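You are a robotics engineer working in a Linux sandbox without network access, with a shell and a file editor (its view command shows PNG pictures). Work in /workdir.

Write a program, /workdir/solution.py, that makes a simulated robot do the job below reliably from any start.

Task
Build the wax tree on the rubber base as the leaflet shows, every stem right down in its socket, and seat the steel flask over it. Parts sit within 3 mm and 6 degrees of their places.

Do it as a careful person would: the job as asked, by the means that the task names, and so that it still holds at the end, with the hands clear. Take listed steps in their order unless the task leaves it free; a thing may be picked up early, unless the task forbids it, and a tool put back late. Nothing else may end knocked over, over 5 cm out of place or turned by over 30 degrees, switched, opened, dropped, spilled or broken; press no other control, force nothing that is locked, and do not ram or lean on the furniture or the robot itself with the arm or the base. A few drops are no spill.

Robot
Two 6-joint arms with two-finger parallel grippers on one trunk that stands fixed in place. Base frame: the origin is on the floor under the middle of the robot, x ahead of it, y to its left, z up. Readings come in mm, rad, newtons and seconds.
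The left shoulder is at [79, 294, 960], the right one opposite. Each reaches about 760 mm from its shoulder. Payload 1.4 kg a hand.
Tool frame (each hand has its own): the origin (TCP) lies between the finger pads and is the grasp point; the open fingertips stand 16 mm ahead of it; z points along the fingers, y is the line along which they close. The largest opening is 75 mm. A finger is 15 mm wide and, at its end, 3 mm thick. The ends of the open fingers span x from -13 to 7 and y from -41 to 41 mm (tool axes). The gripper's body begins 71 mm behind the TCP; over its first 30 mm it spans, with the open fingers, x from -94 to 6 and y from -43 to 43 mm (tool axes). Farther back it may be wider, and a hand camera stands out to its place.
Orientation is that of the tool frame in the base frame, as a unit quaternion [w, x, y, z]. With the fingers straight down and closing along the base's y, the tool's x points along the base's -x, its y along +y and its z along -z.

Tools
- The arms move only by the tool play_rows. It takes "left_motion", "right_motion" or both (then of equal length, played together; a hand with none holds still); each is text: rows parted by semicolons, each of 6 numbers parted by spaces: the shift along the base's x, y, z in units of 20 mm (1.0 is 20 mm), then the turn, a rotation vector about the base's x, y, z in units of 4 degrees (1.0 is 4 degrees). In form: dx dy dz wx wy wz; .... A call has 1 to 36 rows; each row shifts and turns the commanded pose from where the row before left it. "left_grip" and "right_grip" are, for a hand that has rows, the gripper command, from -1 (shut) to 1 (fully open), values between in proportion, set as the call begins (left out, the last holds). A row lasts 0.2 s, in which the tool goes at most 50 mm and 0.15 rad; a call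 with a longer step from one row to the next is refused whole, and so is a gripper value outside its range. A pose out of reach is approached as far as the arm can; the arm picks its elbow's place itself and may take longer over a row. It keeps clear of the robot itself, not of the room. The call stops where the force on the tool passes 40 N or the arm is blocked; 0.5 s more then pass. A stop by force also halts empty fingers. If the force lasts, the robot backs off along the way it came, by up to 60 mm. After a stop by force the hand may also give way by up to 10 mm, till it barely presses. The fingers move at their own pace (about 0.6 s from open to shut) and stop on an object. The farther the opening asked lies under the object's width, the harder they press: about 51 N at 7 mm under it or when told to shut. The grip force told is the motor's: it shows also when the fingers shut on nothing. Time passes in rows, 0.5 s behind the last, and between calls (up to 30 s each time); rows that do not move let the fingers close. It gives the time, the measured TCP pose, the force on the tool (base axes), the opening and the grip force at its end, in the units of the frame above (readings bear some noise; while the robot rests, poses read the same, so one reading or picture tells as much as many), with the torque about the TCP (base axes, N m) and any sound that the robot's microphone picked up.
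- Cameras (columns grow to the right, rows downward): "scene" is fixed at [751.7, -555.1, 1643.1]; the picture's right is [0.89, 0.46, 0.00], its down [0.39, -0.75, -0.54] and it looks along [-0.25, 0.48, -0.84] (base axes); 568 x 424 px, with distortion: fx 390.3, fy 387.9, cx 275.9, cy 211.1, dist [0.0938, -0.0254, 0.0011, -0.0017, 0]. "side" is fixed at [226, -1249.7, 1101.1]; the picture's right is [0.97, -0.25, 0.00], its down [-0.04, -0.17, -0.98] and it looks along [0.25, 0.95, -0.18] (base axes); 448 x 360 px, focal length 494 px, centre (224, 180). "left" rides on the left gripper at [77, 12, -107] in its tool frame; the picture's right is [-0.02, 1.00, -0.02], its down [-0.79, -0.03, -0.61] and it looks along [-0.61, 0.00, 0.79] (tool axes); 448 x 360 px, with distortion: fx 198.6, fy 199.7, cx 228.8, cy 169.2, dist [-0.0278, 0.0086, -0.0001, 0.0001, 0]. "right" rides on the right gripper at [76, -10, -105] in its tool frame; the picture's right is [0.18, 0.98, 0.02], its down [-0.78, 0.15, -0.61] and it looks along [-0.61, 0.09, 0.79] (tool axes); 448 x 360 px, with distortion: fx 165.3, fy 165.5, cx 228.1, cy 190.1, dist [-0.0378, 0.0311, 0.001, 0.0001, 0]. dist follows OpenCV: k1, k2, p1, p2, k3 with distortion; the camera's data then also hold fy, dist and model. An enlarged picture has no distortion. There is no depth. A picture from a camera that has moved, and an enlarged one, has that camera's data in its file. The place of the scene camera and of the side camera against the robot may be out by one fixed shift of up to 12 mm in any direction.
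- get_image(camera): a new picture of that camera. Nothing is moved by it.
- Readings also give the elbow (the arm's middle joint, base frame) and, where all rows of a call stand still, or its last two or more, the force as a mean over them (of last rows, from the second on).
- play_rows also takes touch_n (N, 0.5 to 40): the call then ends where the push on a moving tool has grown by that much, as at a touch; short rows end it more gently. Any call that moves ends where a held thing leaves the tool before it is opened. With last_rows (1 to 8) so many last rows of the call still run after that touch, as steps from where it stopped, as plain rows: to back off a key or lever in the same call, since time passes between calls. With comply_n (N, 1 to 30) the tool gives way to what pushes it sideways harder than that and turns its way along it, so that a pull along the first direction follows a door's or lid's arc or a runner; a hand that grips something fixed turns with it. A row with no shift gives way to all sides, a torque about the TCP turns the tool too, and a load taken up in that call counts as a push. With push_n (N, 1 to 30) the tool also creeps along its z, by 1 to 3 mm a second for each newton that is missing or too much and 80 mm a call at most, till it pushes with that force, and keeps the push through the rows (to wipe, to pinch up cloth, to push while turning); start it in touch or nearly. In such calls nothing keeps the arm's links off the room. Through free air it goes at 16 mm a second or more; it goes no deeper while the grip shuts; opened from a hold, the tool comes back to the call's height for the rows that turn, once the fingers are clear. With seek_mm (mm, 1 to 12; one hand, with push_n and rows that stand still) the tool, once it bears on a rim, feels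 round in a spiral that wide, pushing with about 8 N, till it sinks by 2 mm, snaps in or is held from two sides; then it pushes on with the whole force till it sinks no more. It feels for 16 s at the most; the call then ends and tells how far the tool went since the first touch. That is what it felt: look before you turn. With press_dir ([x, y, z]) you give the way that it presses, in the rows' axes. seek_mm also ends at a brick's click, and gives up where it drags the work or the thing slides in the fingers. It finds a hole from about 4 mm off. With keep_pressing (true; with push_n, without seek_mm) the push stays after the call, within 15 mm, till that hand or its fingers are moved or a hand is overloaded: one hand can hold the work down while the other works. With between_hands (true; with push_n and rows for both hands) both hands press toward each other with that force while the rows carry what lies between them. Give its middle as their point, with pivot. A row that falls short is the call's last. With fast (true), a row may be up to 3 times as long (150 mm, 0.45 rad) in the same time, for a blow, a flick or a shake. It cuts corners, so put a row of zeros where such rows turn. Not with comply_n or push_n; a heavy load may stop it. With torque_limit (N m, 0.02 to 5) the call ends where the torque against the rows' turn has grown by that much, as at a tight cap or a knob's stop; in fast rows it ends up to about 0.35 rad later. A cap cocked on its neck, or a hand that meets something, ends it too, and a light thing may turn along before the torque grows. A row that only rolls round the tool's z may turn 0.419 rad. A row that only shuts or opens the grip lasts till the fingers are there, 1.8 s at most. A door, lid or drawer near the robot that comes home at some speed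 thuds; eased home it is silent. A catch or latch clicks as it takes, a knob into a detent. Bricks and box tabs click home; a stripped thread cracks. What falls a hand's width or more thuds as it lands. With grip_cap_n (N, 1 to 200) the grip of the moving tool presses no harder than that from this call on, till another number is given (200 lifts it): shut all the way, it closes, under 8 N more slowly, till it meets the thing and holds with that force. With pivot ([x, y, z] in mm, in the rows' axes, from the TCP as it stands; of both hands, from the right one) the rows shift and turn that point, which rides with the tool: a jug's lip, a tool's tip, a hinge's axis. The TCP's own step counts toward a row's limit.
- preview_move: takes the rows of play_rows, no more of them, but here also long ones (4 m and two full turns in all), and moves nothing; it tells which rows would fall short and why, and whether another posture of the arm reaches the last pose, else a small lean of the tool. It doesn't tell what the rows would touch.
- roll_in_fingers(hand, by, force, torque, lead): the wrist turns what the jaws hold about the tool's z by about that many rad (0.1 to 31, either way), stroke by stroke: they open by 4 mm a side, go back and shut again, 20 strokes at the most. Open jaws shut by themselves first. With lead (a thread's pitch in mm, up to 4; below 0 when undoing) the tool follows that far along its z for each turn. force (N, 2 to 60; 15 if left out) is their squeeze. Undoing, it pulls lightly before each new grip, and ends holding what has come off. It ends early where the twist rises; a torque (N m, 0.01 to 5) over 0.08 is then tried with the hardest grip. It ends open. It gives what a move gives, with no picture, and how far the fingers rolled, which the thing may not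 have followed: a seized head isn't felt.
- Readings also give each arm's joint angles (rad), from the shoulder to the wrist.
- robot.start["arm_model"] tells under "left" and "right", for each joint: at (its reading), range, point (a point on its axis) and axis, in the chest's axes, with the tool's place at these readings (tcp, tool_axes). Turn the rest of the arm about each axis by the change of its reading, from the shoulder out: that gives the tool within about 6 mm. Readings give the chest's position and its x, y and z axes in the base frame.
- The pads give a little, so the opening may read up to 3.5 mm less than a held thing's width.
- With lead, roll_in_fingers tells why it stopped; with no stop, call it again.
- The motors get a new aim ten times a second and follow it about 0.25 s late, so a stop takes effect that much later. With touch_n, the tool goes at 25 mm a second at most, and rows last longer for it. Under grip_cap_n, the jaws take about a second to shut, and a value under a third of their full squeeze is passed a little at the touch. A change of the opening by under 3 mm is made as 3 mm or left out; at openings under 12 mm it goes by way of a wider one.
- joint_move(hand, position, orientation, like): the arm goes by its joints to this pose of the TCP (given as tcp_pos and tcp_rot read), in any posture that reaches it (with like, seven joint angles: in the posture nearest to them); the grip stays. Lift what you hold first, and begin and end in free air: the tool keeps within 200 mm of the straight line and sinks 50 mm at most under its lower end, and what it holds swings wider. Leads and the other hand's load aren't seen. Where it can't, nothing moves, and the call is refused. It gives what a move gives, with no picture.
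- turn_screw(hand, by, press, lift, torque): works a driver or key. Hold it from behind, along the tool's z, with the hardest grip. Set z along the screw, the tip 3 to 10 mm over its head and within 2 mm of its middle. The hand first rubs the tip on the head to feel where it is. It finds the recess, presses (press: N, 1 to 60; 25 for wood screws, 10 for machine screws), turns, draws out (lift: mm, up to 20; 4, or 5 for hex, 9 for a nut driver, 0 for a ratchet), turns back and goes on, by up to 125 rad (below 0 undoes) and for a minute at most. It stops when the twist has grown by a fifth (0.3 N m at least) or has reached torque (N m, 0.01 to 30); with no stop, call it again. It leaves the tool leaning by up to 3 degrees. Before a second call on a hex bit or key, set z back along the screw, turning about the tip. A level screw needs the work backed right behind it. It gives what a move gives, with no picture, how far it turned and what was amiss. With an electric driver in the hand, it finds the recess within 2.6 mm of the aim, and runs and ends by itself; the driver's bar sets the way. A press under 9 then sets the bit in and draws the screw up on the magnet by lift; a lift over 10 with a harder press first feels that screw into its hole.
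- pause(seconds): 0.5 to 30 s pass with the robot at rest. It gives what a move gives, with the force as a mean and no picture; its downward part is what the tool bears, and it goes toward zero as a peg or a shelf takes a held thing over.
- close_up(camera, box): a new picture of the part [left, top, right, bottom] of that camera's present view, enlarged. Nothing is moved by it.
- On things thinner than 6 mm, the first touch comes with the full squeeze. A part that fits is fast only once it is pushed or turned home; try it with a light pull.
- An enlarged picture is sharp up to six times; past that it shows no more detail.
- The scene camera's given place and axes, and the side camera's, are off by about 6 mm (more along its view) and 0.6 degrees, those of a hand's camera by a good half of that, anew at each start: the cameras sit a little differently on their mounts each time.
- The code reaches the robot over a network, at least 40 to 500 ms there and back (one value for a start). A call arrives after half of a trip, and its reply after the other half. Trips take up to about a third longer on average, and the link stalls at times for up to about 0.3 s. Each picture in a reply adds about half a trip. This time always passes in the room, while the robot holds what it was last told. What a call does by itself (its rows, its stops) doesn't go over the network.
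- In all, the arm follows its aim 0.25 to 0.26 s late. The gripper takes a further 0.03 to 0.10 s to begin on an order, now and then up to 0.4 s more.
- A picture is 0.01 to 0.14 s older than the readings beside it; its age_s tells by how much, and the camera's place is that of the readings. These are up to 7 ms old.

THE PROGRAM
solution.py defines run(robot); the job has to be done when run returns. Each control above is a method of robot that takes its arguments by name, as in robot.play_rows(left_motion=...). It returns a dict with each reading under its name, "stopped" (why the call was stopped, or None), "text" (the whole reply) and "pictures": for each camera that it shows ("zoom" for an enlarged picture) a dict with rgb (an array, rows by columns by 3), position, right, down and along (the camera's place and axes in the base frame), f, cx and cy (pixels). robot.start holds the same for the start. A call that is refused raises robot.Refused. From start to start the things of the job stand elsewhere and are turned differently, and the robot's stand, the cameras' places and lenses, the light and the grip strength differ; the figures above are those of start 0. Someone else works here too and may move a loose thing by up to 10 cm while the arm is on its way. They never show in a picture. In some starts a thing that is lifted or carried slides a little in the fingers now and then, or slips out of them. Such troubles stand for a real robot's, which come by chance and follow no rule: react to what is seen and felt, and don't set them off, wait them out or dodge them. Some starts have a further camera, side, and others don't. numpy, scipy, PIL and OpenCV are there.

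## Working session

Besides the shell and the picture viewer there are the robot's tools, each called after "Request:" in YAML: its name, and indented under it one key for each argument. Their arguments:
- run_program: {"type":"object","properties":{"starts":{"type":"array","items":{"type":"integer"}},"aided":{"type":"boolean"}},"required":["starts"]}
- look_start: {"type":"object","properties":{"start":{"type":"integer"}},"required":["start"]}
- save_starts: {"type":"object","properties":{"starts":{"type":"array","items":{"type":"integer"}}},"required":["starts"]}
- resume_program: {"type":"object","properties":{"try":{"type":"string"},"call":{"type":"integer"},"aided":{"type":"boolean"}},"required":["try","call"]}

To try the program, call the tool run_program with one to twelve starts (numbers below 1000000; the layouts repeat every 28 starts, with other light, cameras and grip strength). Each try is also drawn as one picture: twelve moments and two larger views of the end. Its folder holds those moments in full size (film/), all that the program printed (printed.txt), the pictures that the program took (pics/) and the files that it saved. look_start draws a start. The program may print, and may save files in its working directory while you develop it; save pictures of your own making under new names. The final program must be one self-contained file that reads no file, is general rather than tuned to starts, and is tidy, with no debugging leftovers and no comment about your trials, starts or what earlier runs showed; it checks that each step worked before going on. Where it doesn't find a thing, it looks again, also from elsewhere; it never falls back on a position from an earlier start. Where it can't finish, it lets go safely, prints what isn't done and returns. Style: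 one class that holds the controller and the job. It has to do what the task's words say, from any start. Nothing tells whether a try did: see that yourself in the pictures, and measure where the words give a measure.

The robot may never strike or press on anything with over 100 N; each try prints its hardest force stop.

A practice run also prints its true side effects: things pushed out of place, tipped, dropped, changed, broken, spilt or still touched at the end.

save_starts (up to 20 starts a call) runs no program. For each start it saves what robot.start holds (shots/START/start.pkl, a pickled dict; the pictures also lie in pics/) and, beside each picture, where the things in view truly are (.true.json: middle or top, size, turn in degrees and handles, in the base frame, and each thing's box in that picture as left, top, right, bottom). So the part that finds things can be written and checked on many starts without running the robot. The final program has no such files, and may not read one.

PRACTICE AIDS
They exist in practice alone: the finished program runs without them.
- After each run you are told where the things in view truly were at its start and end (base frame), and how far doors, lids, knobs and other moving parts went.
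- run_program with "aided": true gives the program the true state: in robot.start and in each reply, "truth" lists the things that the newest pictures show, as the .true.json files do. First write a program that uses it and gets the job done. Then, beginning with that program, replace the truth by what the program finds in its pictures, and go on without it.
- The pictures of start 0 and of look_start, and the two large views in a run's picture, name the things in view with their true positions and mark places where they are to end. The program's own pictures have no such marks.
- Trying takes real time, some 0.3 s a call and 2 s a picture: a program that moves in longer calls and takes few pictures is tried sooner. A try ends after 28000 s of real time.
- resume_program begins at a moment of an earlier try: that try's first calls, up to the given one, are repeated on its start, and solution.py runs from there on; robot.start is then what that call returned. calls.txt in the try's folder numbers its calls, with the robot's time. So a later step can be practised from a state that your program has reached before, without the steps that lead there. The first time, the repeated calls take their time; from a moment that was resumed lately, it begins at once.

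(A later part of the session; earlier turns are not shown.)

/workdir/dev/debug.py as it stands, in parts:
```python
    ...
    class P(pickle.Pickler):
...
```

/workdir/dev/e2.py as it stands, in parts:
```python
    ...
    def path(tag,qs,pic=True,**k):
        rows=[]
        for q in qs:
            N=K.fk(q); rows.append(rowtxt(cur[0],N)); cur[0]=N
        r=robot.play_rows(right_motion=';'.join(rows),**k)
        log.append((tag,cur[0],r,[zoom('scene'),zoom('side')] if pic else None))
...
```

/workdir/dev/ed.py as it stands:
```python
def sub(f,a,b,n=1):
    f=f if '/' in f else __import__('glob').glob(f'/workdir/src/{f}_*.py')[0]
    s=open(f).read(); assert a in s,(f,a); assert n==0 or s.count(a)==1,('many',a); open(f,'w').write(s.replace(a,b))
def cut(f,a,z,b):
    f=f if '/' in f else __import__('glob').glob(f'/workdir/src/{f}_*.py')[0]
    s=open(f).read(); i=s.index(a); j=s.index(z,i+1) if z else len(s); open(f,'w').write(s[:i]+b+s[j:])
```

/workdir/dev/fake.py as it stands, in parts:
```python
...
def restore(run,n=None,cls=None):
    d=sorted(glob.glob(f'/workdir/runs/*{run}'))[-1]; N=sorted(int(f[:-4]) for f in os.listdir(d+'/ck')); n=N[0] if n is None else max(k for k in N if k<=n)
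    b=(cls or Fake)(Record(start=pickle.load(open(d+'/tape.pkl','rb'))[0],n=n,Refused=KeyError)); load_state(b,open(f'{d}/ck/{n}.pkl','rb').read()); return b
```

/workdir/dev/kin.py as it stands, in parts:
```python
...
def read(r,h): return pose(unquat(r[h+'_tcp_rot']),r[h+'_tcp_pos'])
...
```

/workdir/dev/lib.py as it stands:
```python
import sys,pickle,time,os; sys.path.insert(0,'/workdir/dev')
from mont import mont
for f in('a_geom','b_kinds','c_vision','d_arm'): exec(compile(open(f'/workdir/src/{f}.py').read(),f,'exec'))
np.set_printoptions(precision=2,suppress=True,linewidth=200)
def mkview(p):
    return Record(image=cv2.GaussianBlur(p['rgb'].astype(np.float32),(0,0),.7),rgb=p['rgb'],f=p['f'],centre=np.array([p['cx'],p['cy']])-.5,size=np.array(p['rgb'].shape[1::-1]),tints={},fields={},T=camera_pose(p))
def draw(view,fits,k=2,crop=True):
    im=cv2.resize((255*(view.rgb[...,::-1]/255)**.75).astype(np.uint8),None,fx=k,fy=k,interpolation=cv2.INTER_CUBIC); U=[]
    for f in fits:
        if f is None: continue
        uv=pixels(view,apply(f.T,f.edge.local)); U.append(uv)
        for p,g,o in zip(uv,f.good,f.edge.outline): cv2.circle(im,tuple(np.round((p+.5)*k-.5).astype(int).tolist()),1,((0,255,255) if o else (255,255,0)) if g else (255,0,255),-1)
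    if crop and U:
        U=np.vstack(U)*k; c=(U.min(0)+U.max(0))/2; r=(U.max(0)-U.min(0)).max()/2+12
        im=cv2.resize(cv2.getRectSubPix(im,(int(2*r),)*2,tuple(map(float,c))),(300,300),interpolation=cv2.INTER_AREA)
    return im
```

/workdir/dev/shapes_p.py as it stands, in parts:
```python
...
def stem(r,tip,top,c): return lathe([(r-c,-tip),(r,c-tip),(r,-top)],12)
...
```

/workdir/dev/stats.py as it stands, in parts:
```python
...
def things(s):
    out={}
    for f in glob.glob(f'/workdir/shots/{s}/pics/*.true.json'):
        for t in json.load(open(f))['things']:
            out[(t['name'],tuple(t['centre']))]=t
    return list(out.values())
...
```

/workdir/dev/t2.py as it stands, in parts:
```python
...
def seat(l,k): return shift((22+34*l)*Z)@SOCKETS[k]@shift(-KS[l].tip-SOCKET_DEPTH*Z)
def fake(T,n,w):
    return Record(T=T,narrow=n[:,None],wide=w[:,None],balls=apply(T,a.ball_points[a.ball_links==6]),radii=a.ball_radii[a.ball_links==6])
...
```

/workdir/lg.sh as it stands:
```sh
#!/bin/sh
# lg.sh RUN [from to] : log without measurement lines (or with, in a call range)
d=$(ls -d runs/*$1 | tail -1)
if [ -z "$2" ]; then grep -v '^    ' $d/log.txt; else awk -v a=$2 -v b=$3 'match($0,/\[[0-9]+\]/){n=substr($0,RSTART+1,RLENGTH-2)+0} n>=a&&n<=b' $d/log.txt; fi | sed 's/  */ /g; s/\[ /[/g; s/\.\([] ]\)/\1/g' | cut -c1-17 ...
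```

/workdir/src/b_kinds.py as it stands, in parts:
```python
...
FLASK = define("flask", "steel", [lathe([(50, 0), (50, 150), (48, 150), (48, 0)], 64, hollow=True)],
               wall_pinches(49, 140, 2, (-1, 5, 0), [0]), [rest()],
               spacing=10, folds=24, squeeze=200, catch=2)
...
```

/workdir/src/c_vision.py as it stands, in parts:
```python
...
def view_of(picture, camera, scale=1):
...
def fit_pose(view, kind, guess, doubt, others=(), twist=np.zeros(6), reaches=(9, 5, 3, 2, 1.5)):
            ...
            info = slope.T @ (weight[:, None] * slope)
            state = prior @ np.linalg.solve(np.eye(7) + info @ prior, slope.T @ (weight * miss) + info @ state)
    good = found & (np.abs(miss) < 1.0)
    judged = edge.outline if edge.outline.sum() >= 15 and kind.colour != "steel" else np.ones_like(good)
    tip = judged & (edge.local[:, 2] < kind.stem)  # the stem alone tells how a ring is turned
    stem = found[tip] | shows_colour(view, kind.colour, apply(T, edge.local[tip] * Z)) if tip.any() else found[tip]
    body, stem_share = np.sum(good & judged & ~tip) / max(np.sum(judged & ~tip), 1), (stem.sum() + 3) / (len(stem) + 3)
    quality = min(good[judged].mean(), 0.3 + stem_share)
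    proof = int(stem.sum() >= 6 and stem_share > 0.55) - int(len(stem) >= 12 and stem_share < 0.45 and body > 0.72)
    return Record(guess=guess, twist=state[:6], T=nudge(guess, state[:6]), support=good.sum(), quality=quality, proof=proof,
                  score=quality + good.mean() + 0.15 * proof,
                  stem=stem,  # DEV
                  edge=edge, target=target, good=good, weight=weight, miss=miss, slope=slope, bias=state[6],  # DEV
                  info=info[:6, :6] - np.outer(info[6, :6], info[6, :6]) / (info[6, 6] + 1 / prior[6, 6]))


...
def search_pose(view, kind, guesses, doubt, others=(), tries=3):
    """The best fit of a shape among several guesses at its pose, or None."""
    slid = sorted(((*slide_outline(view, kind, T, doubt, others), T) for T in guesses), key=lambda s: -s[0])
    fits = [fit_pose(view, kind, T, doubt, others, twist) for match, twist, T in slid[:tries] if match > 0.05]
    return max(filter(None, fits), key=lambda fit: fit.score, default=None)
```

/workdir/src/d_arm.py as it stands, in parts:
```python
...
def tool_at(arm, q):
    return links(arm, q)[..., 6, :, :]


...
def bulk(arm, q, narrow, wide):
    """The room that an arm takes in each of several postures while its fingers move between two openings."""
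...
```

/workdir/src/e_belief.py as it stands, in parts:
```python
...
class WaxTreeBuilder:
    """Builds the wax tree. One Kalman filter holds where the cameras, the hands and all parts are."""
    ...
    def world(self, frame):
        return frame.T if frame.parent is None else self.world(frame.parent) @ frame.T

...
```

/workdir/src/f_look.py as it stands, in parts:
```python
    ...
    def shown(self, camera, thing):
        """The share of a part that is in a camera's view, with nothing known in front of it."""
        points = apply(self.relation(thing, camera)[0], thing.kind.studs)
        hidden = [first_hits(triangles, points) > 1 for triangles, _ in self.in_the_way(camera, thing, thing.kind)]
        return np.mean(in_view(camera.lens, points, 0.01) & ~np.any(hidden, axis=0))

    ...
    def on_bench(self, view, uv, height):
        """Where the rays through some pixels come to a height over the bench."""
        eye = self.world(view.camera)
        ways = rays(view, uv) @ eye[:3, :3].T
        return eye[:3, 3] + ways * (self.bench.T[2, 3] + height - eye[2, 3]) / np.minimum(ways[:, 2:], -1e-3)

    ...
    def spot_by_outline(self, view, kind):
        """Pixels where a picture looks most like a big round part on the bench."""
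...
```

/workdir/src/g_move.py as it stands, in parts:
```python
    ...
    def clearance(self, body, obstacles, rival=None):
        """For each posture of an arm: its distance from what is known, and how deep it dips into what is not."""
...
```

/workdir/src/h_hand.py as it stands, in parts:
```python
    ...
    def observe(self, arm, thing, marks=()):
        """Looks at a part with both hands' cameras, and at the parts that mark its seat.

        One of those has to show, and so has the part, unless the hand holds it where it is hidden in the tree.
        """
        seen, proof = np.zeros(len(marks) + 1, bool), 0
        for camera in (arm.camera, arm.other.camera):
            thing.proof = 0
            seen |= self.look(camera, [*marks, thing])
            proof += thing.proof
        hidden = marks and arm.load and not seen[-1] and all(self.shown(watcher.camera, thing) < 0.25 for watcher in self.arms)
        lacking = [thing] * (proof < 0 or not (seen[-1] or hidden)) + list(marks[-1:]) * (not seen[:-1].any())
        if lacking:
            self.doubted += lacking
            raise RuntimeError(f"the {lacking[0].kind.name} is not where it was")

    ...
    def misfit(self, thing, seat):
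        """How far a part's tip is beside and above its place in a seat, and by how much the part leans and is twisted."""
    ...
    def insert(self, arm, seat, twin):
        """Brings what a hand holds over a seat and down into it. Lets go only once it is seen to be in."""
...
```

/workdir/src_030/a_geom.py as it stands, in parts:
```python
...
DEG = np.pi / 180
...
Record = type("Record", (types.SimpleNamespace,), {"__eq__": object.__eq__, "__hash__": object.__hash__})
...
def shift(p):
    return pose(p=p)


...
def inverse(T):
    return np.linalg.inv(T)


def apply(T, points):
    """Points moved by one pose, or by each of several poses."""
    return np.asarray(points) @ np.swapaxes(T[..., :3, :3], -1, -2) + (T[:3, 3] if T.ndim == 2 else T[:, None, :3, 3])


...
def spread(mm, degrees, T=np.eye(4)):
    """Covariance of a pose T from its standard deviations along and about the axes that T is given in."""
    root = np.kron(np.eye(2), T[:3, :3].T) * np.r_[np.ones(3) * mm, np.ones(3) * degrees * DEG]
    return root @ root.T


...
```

View /workdir/v/a.png

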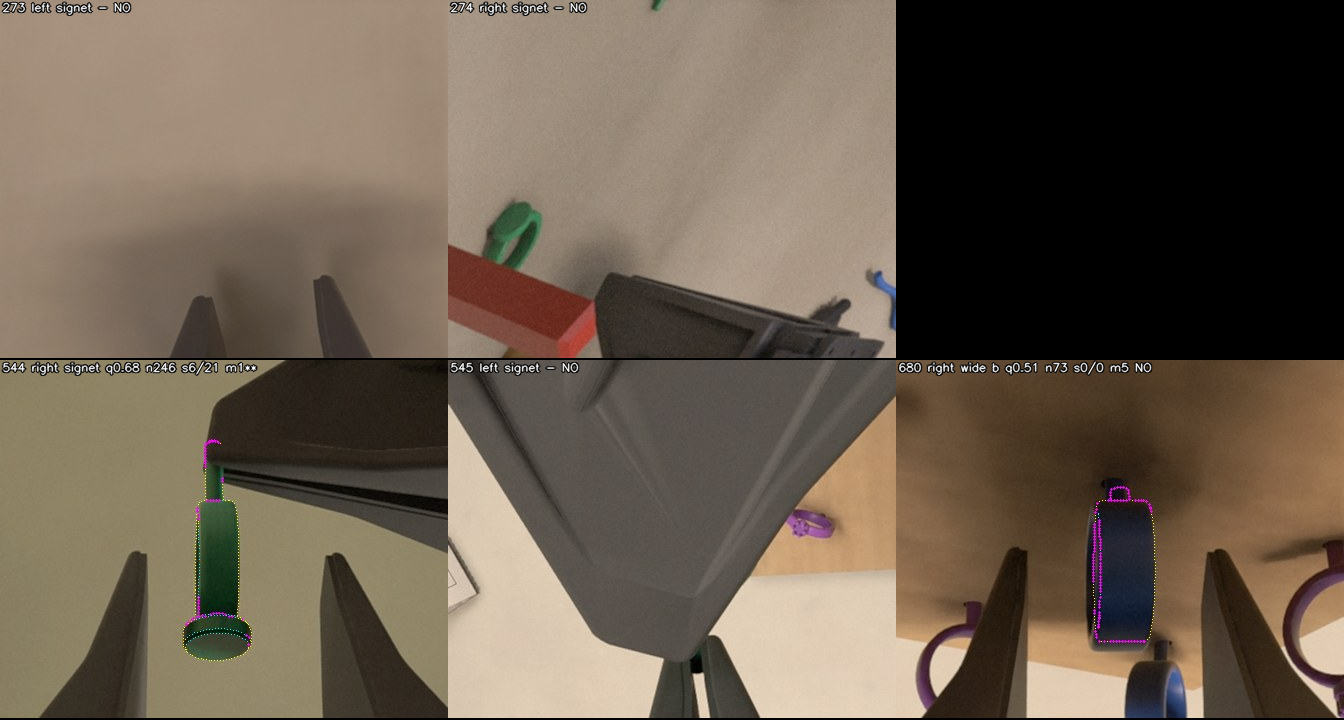

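```bash
cd /workdir && export OMP_NUM_THREADS=1 OPENBLAS_NUM_THREADS=1 && cat > /tmp/e3.py <<'EOF'
exec(open('/workdir/dev/ed.py').read())
sub('c','int(len(stem) >= 12 and stem_share < 0.45 and body > 0.72)','int(len(stem) >= 12 and stem.mean() < 0.2 and body > 0.72)')
sub('h','One of those has to show, and so has the part, unless the hand holds it where it is hidden in the tree.','One of those has to show, and so has the part, unless it goes out of sight on its way into the seat.')
sub('h','''        hidden = marks and arm.load and not seen[-1] and all(self.shown(watcher.camera, thing) < 0.25 for watcher in self.arms)
''','''        entering = marks and arm.load and self.misfit(thing, thing.bound_for).height < thing.bound_for.depth
        hidden = entering and not seen[-1] and all(self.shown(watcher.camera, thing) < 0.5 for watcher in self.arms)
''')
EOF
python3 /tmp/e3.py; ./lg.sh r030_s29r 752 775 | cut -c1-70; cat dev/why.py dev/fake.py dev/stats.py | cut -c1-220
```

```text
 [758] right wide b q0.97 n126 s0/0 m2 [-6.3 -0.7 -3.3 -0.8 0.9 -0.2]
 [759] left wide b q0.39 n202 s0/29 m1 NO [3.2 -2.1 -6 -0 1.3 -0 ]
TROUBLE [759] the wide band is not where it was
 ck [769]
 direct 5.4 passing inf
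INSERT wide band right [-0.28 -0.5 0.82]
 [773] right hub q0.77 n78 s0/0 m0* [-0.6 -1.2 -0.5 -0.2 -0.5 -1.9]
 [773] right wide b q0.81 n45 s0/0 m1 [0.4 0.2 1.6 0.1 -0.1 0 ]
 [774] left hub q0.63 n185 s0/0 m1** [-0.2 -3.3 -1.8 -0.6 -0.5 1.1]
 [774] left wide b q0.42 n104 s0/21 m2 NO [1.7 1.1 -3.1 0.9 -1.4 -0.2]
TROUBLE [774] the wide band is not where it was
# why.py RUN call kind : why can't a part be taken
exec(open('/workdir/dev/fake.py').read())
import collections
b=restore(sys.argv[1],int(sys.argv[2])) if sys.argv[1][:3]!='022' else thaw('runs/'+sys.argv[1],Fake)
cv2.imwrite('v/a.png',mapim(b))
print([(t.kind.name,b.middle(t).round()) for t in b.things[:3]])
for t in b.known():
    if not t.kind.name.startswith(sys.argv[3]) or t.seated: continue
    for a in b.arms:
        k=t.kind; T=b.world(t); d=np.linalg.norm((T[:3,3]-a.foot)[:2])
        tools=(T@k.twins[:,None]@k.grips.T); own=np.broadcast_to(own_costs(k),tools.shape[:2])<np.inf
        st=joints(a,np.array([tools,tools@shift(-STANDOFF*Z),shift(30*Z)@tools])); lw=leeway(a,st); ok=own&(lw.min(0)>.02); o=[own.sum(),(own&(lw[0]>.02)).sum(),ok.sum()]
        if ok.any():
            w=np.broadcast_to(k.grips.width,ok.shape)[ok]; body=bulk(a,st[0][ok],w,w+np.broadcast_to(k.grips.opening,ok.shape)[ok]); hand=hand_studs(body)
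            R=dict(hand=(b.headroom(hand)+GRAZE).min(1),balls=(b.headroom(body.balls)-body.radii).min(1)-3,trunk=trunk_distance(body))
            for x in b.known(t): R[x.kind.name+str(b.things.index(x))]=np.minimum(hand_distance(body,b.surface(x)).min(1),arm_distance(body,b.surface(x))-5)
            o.append({n:int((r<1).sum()) for n,r in R.items() if (r<1).any()}); o.append(np.min(list(R.values()),0).max().round(1))
        print(T[:3,3].round(),a.name,round(d),*o,b.taking_costs(a,t,T).min().round(1))
# offline builder with ideal perception, from surveyed states
exec(open('/workdir/dev/lib.py').read())
import glob,traceback
def log(*a):
    if VERB: print(*a,flush=True)
VERB=0
exec(compile(''.join(open(f).read() for f in sorted(glob.glob('/workdir/src/[e-y]_*.py'))),'cls','exec'))
def thaw(d,cls=WaxTreeBuilder):
    S,W=pickle.load(open(d+'/state.pkl','rb')); st=pickle.load(open(d+'/tape.pkl','rb'))[0]
    b=cls(Record(start=st,n=0,Refused=KeyError)); b.doubt=S['doubt']
    for f,s in zip(b.frames,S['frames']):
        for k,v in s.items(): setattr(f,k,(None if v is None else b.frames[v]) if k=='parent' else f.kind.rests[1 if f.kind is SPRUE else v] if k=='rest' else v if v.ndim else v.item())
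    for a in b.arms: b.refresh(a)
    for name,rgb,f,c,T,_ in W:
        cam=Record(parent=b.bench,T=T,slot=slice(0,6),motion=np.eye(6))
        b.chart(Record(image=cv2.GaussianBlur(cv2.resize(rgb,None,fx=2,fy=2).astype(np.float32),(0,0),.7),f=f,centre=c,size=2*np.array(rgb.shape[1::-1]),camera=cam))
    return b
def mapim(b):
    im=cv2.applyColorMap((255*np.sqrt(b.clutter/360)).astype(np.uint8),cv2.COLORMAP_JET); im[b.bare>0]=140; im[b.bare>1]=210; im=cv2.resize(im,None,fx=2,fy=2,interpolation=0)
    for t in b.known():
        i,j=cells(b.surface(t)); im[2*i,2*j]={'red':(0,0,255),'green':(0,120,0)}.get(t.kind.colour,(0,0,0))
    return im[::-1,::-1][20:,40:-40].copy()
class Fake(WaxTreeBuilder):
    reply={'left_gripper_force':0,'right_gripper_force':0}
    def play(s,arm,aims,**k):
        s.robot.n+=1; s.rows=getattr(s,'rows',0)+len(aims); arm.errors*=0; arm.trim=np.zeros(6); arm.read=np.array(arm.goal); s.refresh(arm)
        if leeway(arm,arm.goal)<-.03: log('LIMIT',arm.name,arm.goal)
        g=k.get(arm.name+'_grip')
        if g is not None: arm.width=(g+1)*37.5 if g>-1 else s.closing
    def look(s,cam,things): s.robot.n+=1; return np.ones(len(things),bool)
    def grasp(s,arm,thing,grip): s.closing=grip.width; super().grasp(arm,thing,grip)
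    def check_turn(s,t): pass
    def read_hole(s,c): return True
    def find_in_hand(s,a): return True
    def checkpoint(s):
        if s.failures>2: raise KeyError('gave up')
    def note_arrival(s,*a): pass
    def note_fit(s,*a): pass
    def slide(s,arm,T,pace=4): super().slide(arm,T,pace)
_d=open('/workdir/dev/debug.py').read(); exec(_d[_d.index('import io, zlib'):_d.index('LOG = open')])
def restore(run,n=None,cls=None):
    d=sorted(glob.glob(f'/workdir/runs/*{run}'))[-1]; N=sorted(int(f[:-4]) for f in os.listdir(d+'/ck')); n=N[0] if n is None else max(k for k in N if k<=n)
    b=(cls or Fake)(Record(start=pickle.load(open(d+'/tape.pkl','rb'))[0],n=n,Refused=KeyError)); load_state(b,open(f'{d}/ck/{n}.pkl','rb').read()); return b
import json,glob,pickle,numpy as np
def things(s):
    out={}
    for f in glob.glob(f'/workdir/shots/{s}/pics/*.true.json'):
        for t in json.load(open(f))['things']:
            out[(t['name'],tuple(t['centre']))]=t
    return list(out.values())
if __name__=='__main__':
  for s in list(range(30)):
    T=things(s); d=pickle.load(open(f'shots/{s}/start.pkl','rb'))
    def dd(c): return int(np.hypot(c[0]-60,c[1]-300)),int(np.hypot(c[0]-60,c[1]+300))
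    o=f'{s:2d} '
    for n in ['rubber','square','wax sprue hub','signet','steel']:
        L=[t for t in T if t['name'].startswith(n)]
        if n in('rubber','square','steel'): o+=n[:3]+' '+' '.join(f"{[int(x) for x in t['centre']]}{dd(t['centre'])}" for t in L)+' '
        else: o+=n[:3]+str(sorted(min(dd(t['centre'])) for t in L))+' '
    L=[min(dd(t['centre'])) for t in T if t['name'][:4] in('wide','soli')]
    o+=f'rack {len(L)} {min(L)}-{max(L)} '+('side' if 'side' in d['pictures'] else '')
    print(o.replace(', ',','))
  print(set((t['name'],tuple(t['size'])) for s in range(40) for t in things(s)))
  for s in range(0,40):
    d=pickle.load(open(f'shots/{s}/start.pkl','rb'));P=d['pictures']
    print(s,P['scene']['position'].astype(int),int(P['scene']['f']),*[(P[h]['position']-d[h+'_tcp_pos']).astype(int).tolist()+[int(P[h]['f'])] for h in('left','right')], (P['side']['position'].astype(int).tolist(),int(P[
  print([s for s in range(40) if 'side' not in pickle.load(open(f'shots/{s}/start.pkl','rb'))['pictures']])
  print(set((c,p.get('model'),p['rgb'].shape) for s in range(40) for c,p in pickle.load(open(f'shots/{s}/start.pkl','rb'))['pictures'].items()))
```

```bash
cd /workdir && export OMP_NUM_THREADS=1 OPENBLAS_NUM_THREADS=1 && sed -i 's/    for a in b.arms: b.refresh(a)/    for a in b.arms: b.refresh(a)\n    for t in b.things: t.sure, t.witness = t.found, np.zeros(3)/' dev/fake.py && cat > /tmp/r.py <<'EOF'
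exec(open('/workdir/dev/fake.py').read())
sys.path.insert(0,'dev'); from stats import things
import collections
D=collections.defaultdict(list)
for s in sorted(map(int,os.listdir('shots'))):
    T=things(s)
    for n in ['rubber','square','wax sprue hub','signet','wide','soli']:
        L=[min(np.hypot(t['centre'][0]-60,t['centre'][1]-y) for y in (300,-300)) for t in T if t['name'].startswith(n)]
        if L: D[n].append((int(max(L)),s))
for n,L in D.items(): print(n,len(L),sorted(L)[::-1][:22 if n=='signet' else 9])
b=restore('030_start32'); a=b.arms[0]; print(a.foot,a.lengths,a.wrist,a.ends.round(2),b.bench.T[2,3])
b.clutter[:]=0
for roll in (0,30,60,75,90,105):
  o=[]
  for pitch in (22,26,30,34,38,42,46,50):
    best=0
    for e in (.12,.3,.45):
      s=np.linspace(-1,1,2001); q=np.c_[0*s,s,0*s+e,pitch*DEG-s-e,0*s,0*s+roll*DEG]
      tip=apply(tool_at(a,q),[[2,0,16]])[:,0]; k=np.abs(tip[:,2]-b.bench.T[2,3]-3).argmin()
      room=b.clearance(bulk(a,q[k],0,0),[])[0][0]
      if e==.12: o.append(f'p{pitch} r{room:.0f}:')
      o[-1]+=f' {tip[k,0]-a.foot[0]:.0f}'
  print(roll,' | '.join(o))
EOF
python3 /tmp/r.py
```

```text
rubber 80 [(701, 24), (618, 0), (583, 28), (575, 25), (567, 152), (561, 73), (561, 17), (542, 35), (542, 7)]
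square 80 [(722, 152), (699, 24), (677, 25), (674, 33), (674, 5), (668, 0), (660, 47), (653, 31), (622, 28)]
wax sprue hub 80 [(730, 25), (724, 152), (686, 38), (686, 10), (675, 33), (675, 5), (659, 58), (659, 30), (659, 2)]
signet 80 [(766, 152), (756, 12), (727, 47), (688, 31), (680, 102), (680, 74), (680, 46), (680, 18), (674, 73), (674, 17), (663, 37), (657, 58), (657, 30), (657, 2), (650, 109), (650, 81), (650, 53), (646, 32), (640, 25), (636, 24), (633, 38), (633, 10)]
wide 80 [(610, 12), (591, 24), (586, 32), (562, 500004), (562, 36), (562, 8), (550, 27), (549, 73), (549, 17)]
soli 80 [(601, 12), (586, 32), (570, 24), (566, 73), (566, 17), (550, 109), (550, 81), (550, 53), (547, 500004)]
[ 60.  300.  959.9] [ 19.96 264.01 252.23  73.99] [ -44.      0.04 -166.29] [[-3.02 -3.11  0.03 -1.3  -1.54 -2.06]
 [ 2.58  0.49  2.81  1.78  1.54  2.06]] 746.7933476922489
0 p22 r-51: 751 746 738 | p26 r-40: 742 737 730 | p30 r-28: 733 728 720 | p34 r-16: 721 716 709 | p38 r-5: 709 704 697 | p42 r3: 695 690 683 | p46 r4: 680 675 668 | p50 r4: 665 660 652
30 p22 r-38: 752 747 740 | p26 r-27: 744 740 732 | p30 r-16: 735 730 723 | p34 r-5: 724 719 712 | p38 r3: 712 707 700 | p42 r3: 699 694 687 | p46 r3: 685 680 673 | p50 r4: 669 664 657
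60 p22 r-5: 756 751 744 | p26 r3: 750 745 738 | p30 r3: 742 737 730 | p34 r3: 733 728 721 | p38 r3: 722 717 710 | p42 r3: 710 705 698 | p46 r4: 697 692 685 | p50 r4: 682 677 670
75 p22 r-4: 758 753 746 | p26 r3: 753 748 741 | p30 r4: 746 741 734 | p34 r4: 738 733 726 | p38 r4: 728 723 716 | p42 r4: 717 712 705 | p46 r4: 704 700 692 | p50 r5: 691 686 679
90 p22 r-4: 760 755 748 | p26 r3: 756 751 744 | p30 r5: 751 746 738 | p34 r5: 743 738 731 | p38 r5: 735 730 722 | p42 r5: 724 719 712 | p46 r5: 713 708 701 | p50 r5: 700 695 688
105 p22 r-26: 762 757 750 | p26 r-18: 759 754 747 | p30 r-11: 755 750 743 | p34 r-4: 749 744 736 | p38 r4: 741 736 729 | p42 r5: 731 727 719 | p46 r5: 721 716 709 | p50 r5: 709 704 697
```

```bash
cd /workdir && export OMP_NUM_THREADS=1 OPENBLAS_NUM_THREADS=1 && cat dev/p2.py; python3 dev/why.py 022_start25 0 hub; cp v/a.png v/m1.png; python3 dev/why.py 022_start0 0 flask; cp v/a.png v/m2.png;  python3 dev/why.py 022_start24 0 soli; python3 - <<'EOF'
import cv2,numpy as np
cv2.imwrite('/workdir/v/a.png',np.hstack([cv2.imread(f'/workdir/v/{n}.png')[:,40:-40] for n in ('m1','m2','a')]))
EOF
```

```text
exec(open('/workdir/dev/fake.py').read())
import collections
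L=[]
def log(*a):
    L.append(a)
    if VERB: print(*a,flush=True)
VERB=len(sys.argv)>2
for n in sys.argv[1].split(','):
    L.clear(); b=thaw(sorted(glob.glob(f'runs/*_start{n}/state.pkl'))[-1][:-10],Fake); t=time.time()
    try: b.build(); r='ok'
    except Exception as e: r=repr(e) if isinstance(e,KeyError) else traceback.format_exc()
    c=collections.Counter(a[0].split()[0] for a in L if a[0].isupper())
    print(n,r,dict(c),'calls',b.robot.n,'rows',getattr(b,'rows',0),'t',round(time.time()-t),*[a for a in L if a[0]=='site'][0][1:],{str(a[1]) for a in L if a[0].startswith('TROUBLE')},flush=True)
[('base', array([587., -82., 761.])), ('flask', array([ 832., -288.,  825.])), ('sprue', array([ 711., -141.,  816.]))]
[736. -38. 749.] left 756 708 8 8 {'balls': 8, 'base0': 1, 'hub5': 1, 'signet ring6': 1, 'solitaire8': 1} -43.6 inf
[736. -38. 749.] right 725 708 21 21 {'hand': 4, 'balls': 21, 'base0': 19, 'sprue2': 2, 'hub4': 2} -17.8 inf
[ 564. -185.  749.] left 700 708 39 34 {'hand': 3, 'balls': 32, 'base0': 8, 'hub5': 3} 13.2 5.7
[ 564. -185.  749.] right 517 708 145 129 {'hand': 4, 'balls': 27, 'base0': 2} 31.9 2.1
[449.  32. 749.] left 473 708 186 174 {'hand': 10, 'balls': 29, 'solitaire8': 2, 'wide band10': 6, 'solitaire11': 1, 'wide band13': 1, 'wide band16': 6, 'solitaire17': 2} 31.6 2.0
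[449.  32. 749.] right 512 708 150 132 {'hand': 3, 'balls': 23, 'base0': 2} 31.6 2.0
[('base', array([618., -43., 751.])), ('flask', array([ 713., -371.,  815.])), ('sprue', array([ 703., -135.,  809.]))]
[ 713. -371.  740.] left 936 264 0 0 inf
[ 713. -371.  740.] right 657 264 0 0 inf
[('base', array([691.,  13., 757.])), ('flask', array([ 829., -261.,  820.])), ('sprue', array([ 749., -211.,  814.]))]
[483. 176. 776.] left 440 1252 186 166 {'hand': 80, 'balls': 25, 'wide band7': 18, 'signet ring9': 62, 'signet ring15': 6} 21.4 6.7
[483. 176. 776.] right 637 1252 8 6 {'hand': 6, 'balls': 6, 'signet ring9': 2} -52.3 inf
[551. 181. 777.] left 505 1252 66 60 {'hand': 12, 'balls': 12, 'wide band7': 21, 'solitaire8': 2, 'wide band10': 2, 'signet ring15': 12} 21.3 26.3
[551. 181. 777.] right 687 1252 45 32 {'hand': 32, 'balls': 32, 'solitaire8': 32, 'signet ring9': 15, 'wide band10': 30} -51.8 inf
[582. 152. 776.] left 543 1252 127 122 {'hand': 61, 'balls': 16, 'signet ring6': 4, 'wide band7': 47, 'solitaire8': 3, 'signet ring9': 2, 'wide band10': 3, 'solitaire11': 71, 'signet ring15': 23, 'wide band16': 6, 'solitaire17': 122} 0.6 inf
[582. 152. 776.] right 691 1252 32 27 {'hand': 11, 'balls': 16, 'base0': 1, 'hub3': 4, 'solitaire8': 8, 'signet ring9': 5, 'wide band10': 12, 'wide band16': 23, 'solitaire17': 27} -0.4 inf
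[582. 151. 776.] left 543 1252 127 122 {'hand': 61, 'balls': 16, 'signet ring6': 4, 'wide band7': 48, 'solitaire8': 2, 'signet ring9': 2, 'wide band10': 3, 'solitaire11': 71, 'solitaire14': 122, 'signet ring15': 19, 'wide band16': 6} -0.6 inf
[582. 151. 776.] right 690 1252 32 27 {'hand': 11, 'balls': 16, 'base0': 1, 'hub3': 5, 'solitaire8': 3, 'signet ring9': 5, 'wide band10': 12, 'solitaire14': 27, 'wide band16': 23} 0.4 inf
```

View /workdir/v/a.png

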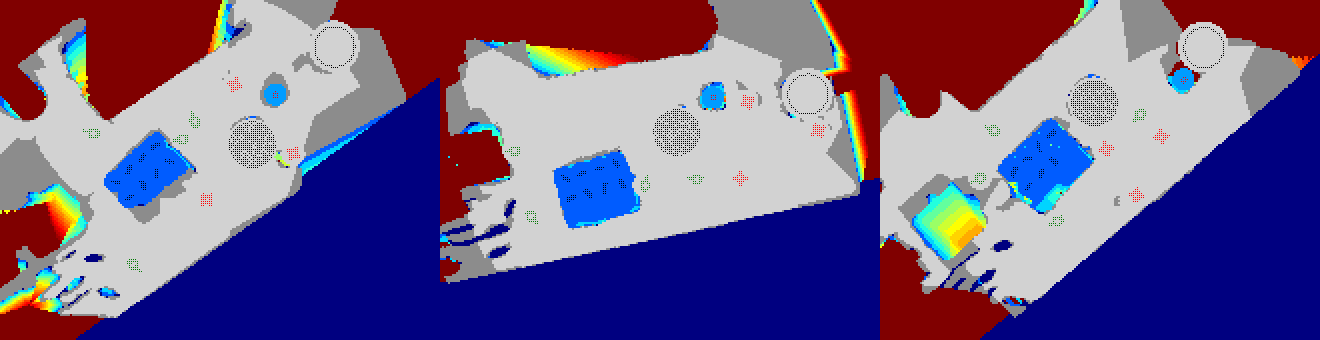

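```bash
cd /workdir && export OMP_NUM_THREADS=1 OPENBLAS_NUM_THREADS=1 && cat > dev/flasks.py <<'EOF'
exec(open('/workdir/dev/fake.py').read())
sys.path.insert(0,'dev'); from stats import things
out={}
for s in sorted(map(int,os.listdir('shots')))[int(sys.argv[1])::2]:
    st=pickle.load(open(f'shots/{s}/start.pkl','rb')); b=WaxTreeBuilder(Record(start=st,n=0)); P=st['pictures']['scene']
    K=np.array([[P['f'],0,P['cx']],[0,P.get('fy',P['f']),P['cy']],[0,0,1]]); K2=K.copy(); K2[1,1]=P['f']
    v=view_of(P|{'rgb':cv2.undistort(P['rgb'],K,np.array(P.get('dist',[0]*5),float),None,K2)},b.fixed_cameras[0],2)
    b.bench.T[2,3]=np.median([t['centre'][2] for t in things(s) if t['name'].startswith('wax sprue hub')])-17
    best=(0,0)
    for uv in b.spot_by_outline(v,FLASK):
        p=b.on_bench(v,uv,75)[0]; eye=b.world(v.camera); f=search_pose(v,FLASK,[inverse(eye)@shift(p-75*Z)],spread((15,15,3),.5))
        if f and f.quality>best[0]: best=(f.quality,(eye@f.T)[:3,3])
    if best[0]: print(s%28,s,int(min(np.linalg.norm((best[1]-a.foot)[:2]) for a in b.arms)),round(best[0],2),flush=True)
    else: print(s%28,s,0,0)
EOF
(python3 dev/flasks.py 0 > /tmp/f0 & python3 dev/flasks.py 1 > /tmp/f1; wait); cat /tmp/f0 /tmp/f1 | sort -k3 -n -r | awk '{printf "%s:%s%s ",$2,$3,($4<0.6?"?":"")}'
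```

```text
152:809 24:769 25:759? 22:734 50:718 32:672 58:668? 30:662 2:657 5:652 0:651 33:650 31:632 46:628 18:627 35:625 7:624? 41:621? 102:620 74:617 123456:613 900008:596? 700006:595 28:595 34:593 44:585 6:583? 3:583 16:583 12:579 17:576 73:563 47:547 39:544 600005:541? 4:540 21:538? 49:532 48:521 45:519 101:517? 27:511 20:508 37:501 56:495 1000:494 23:481 9:473? 51:473 11:471 55:456 800007:446 40003:446? 38:446 10:446 19:444 52:430? 8:424? 68:421 124:420 96:416 40:414 43:409 42:407 54:399 81:399 30002:396? 14:394 53:383 26:381? 15:374 108:343 80:334 109:318? 2001:318 13:317 36:273 29:273 1:272? 500004:265 
```

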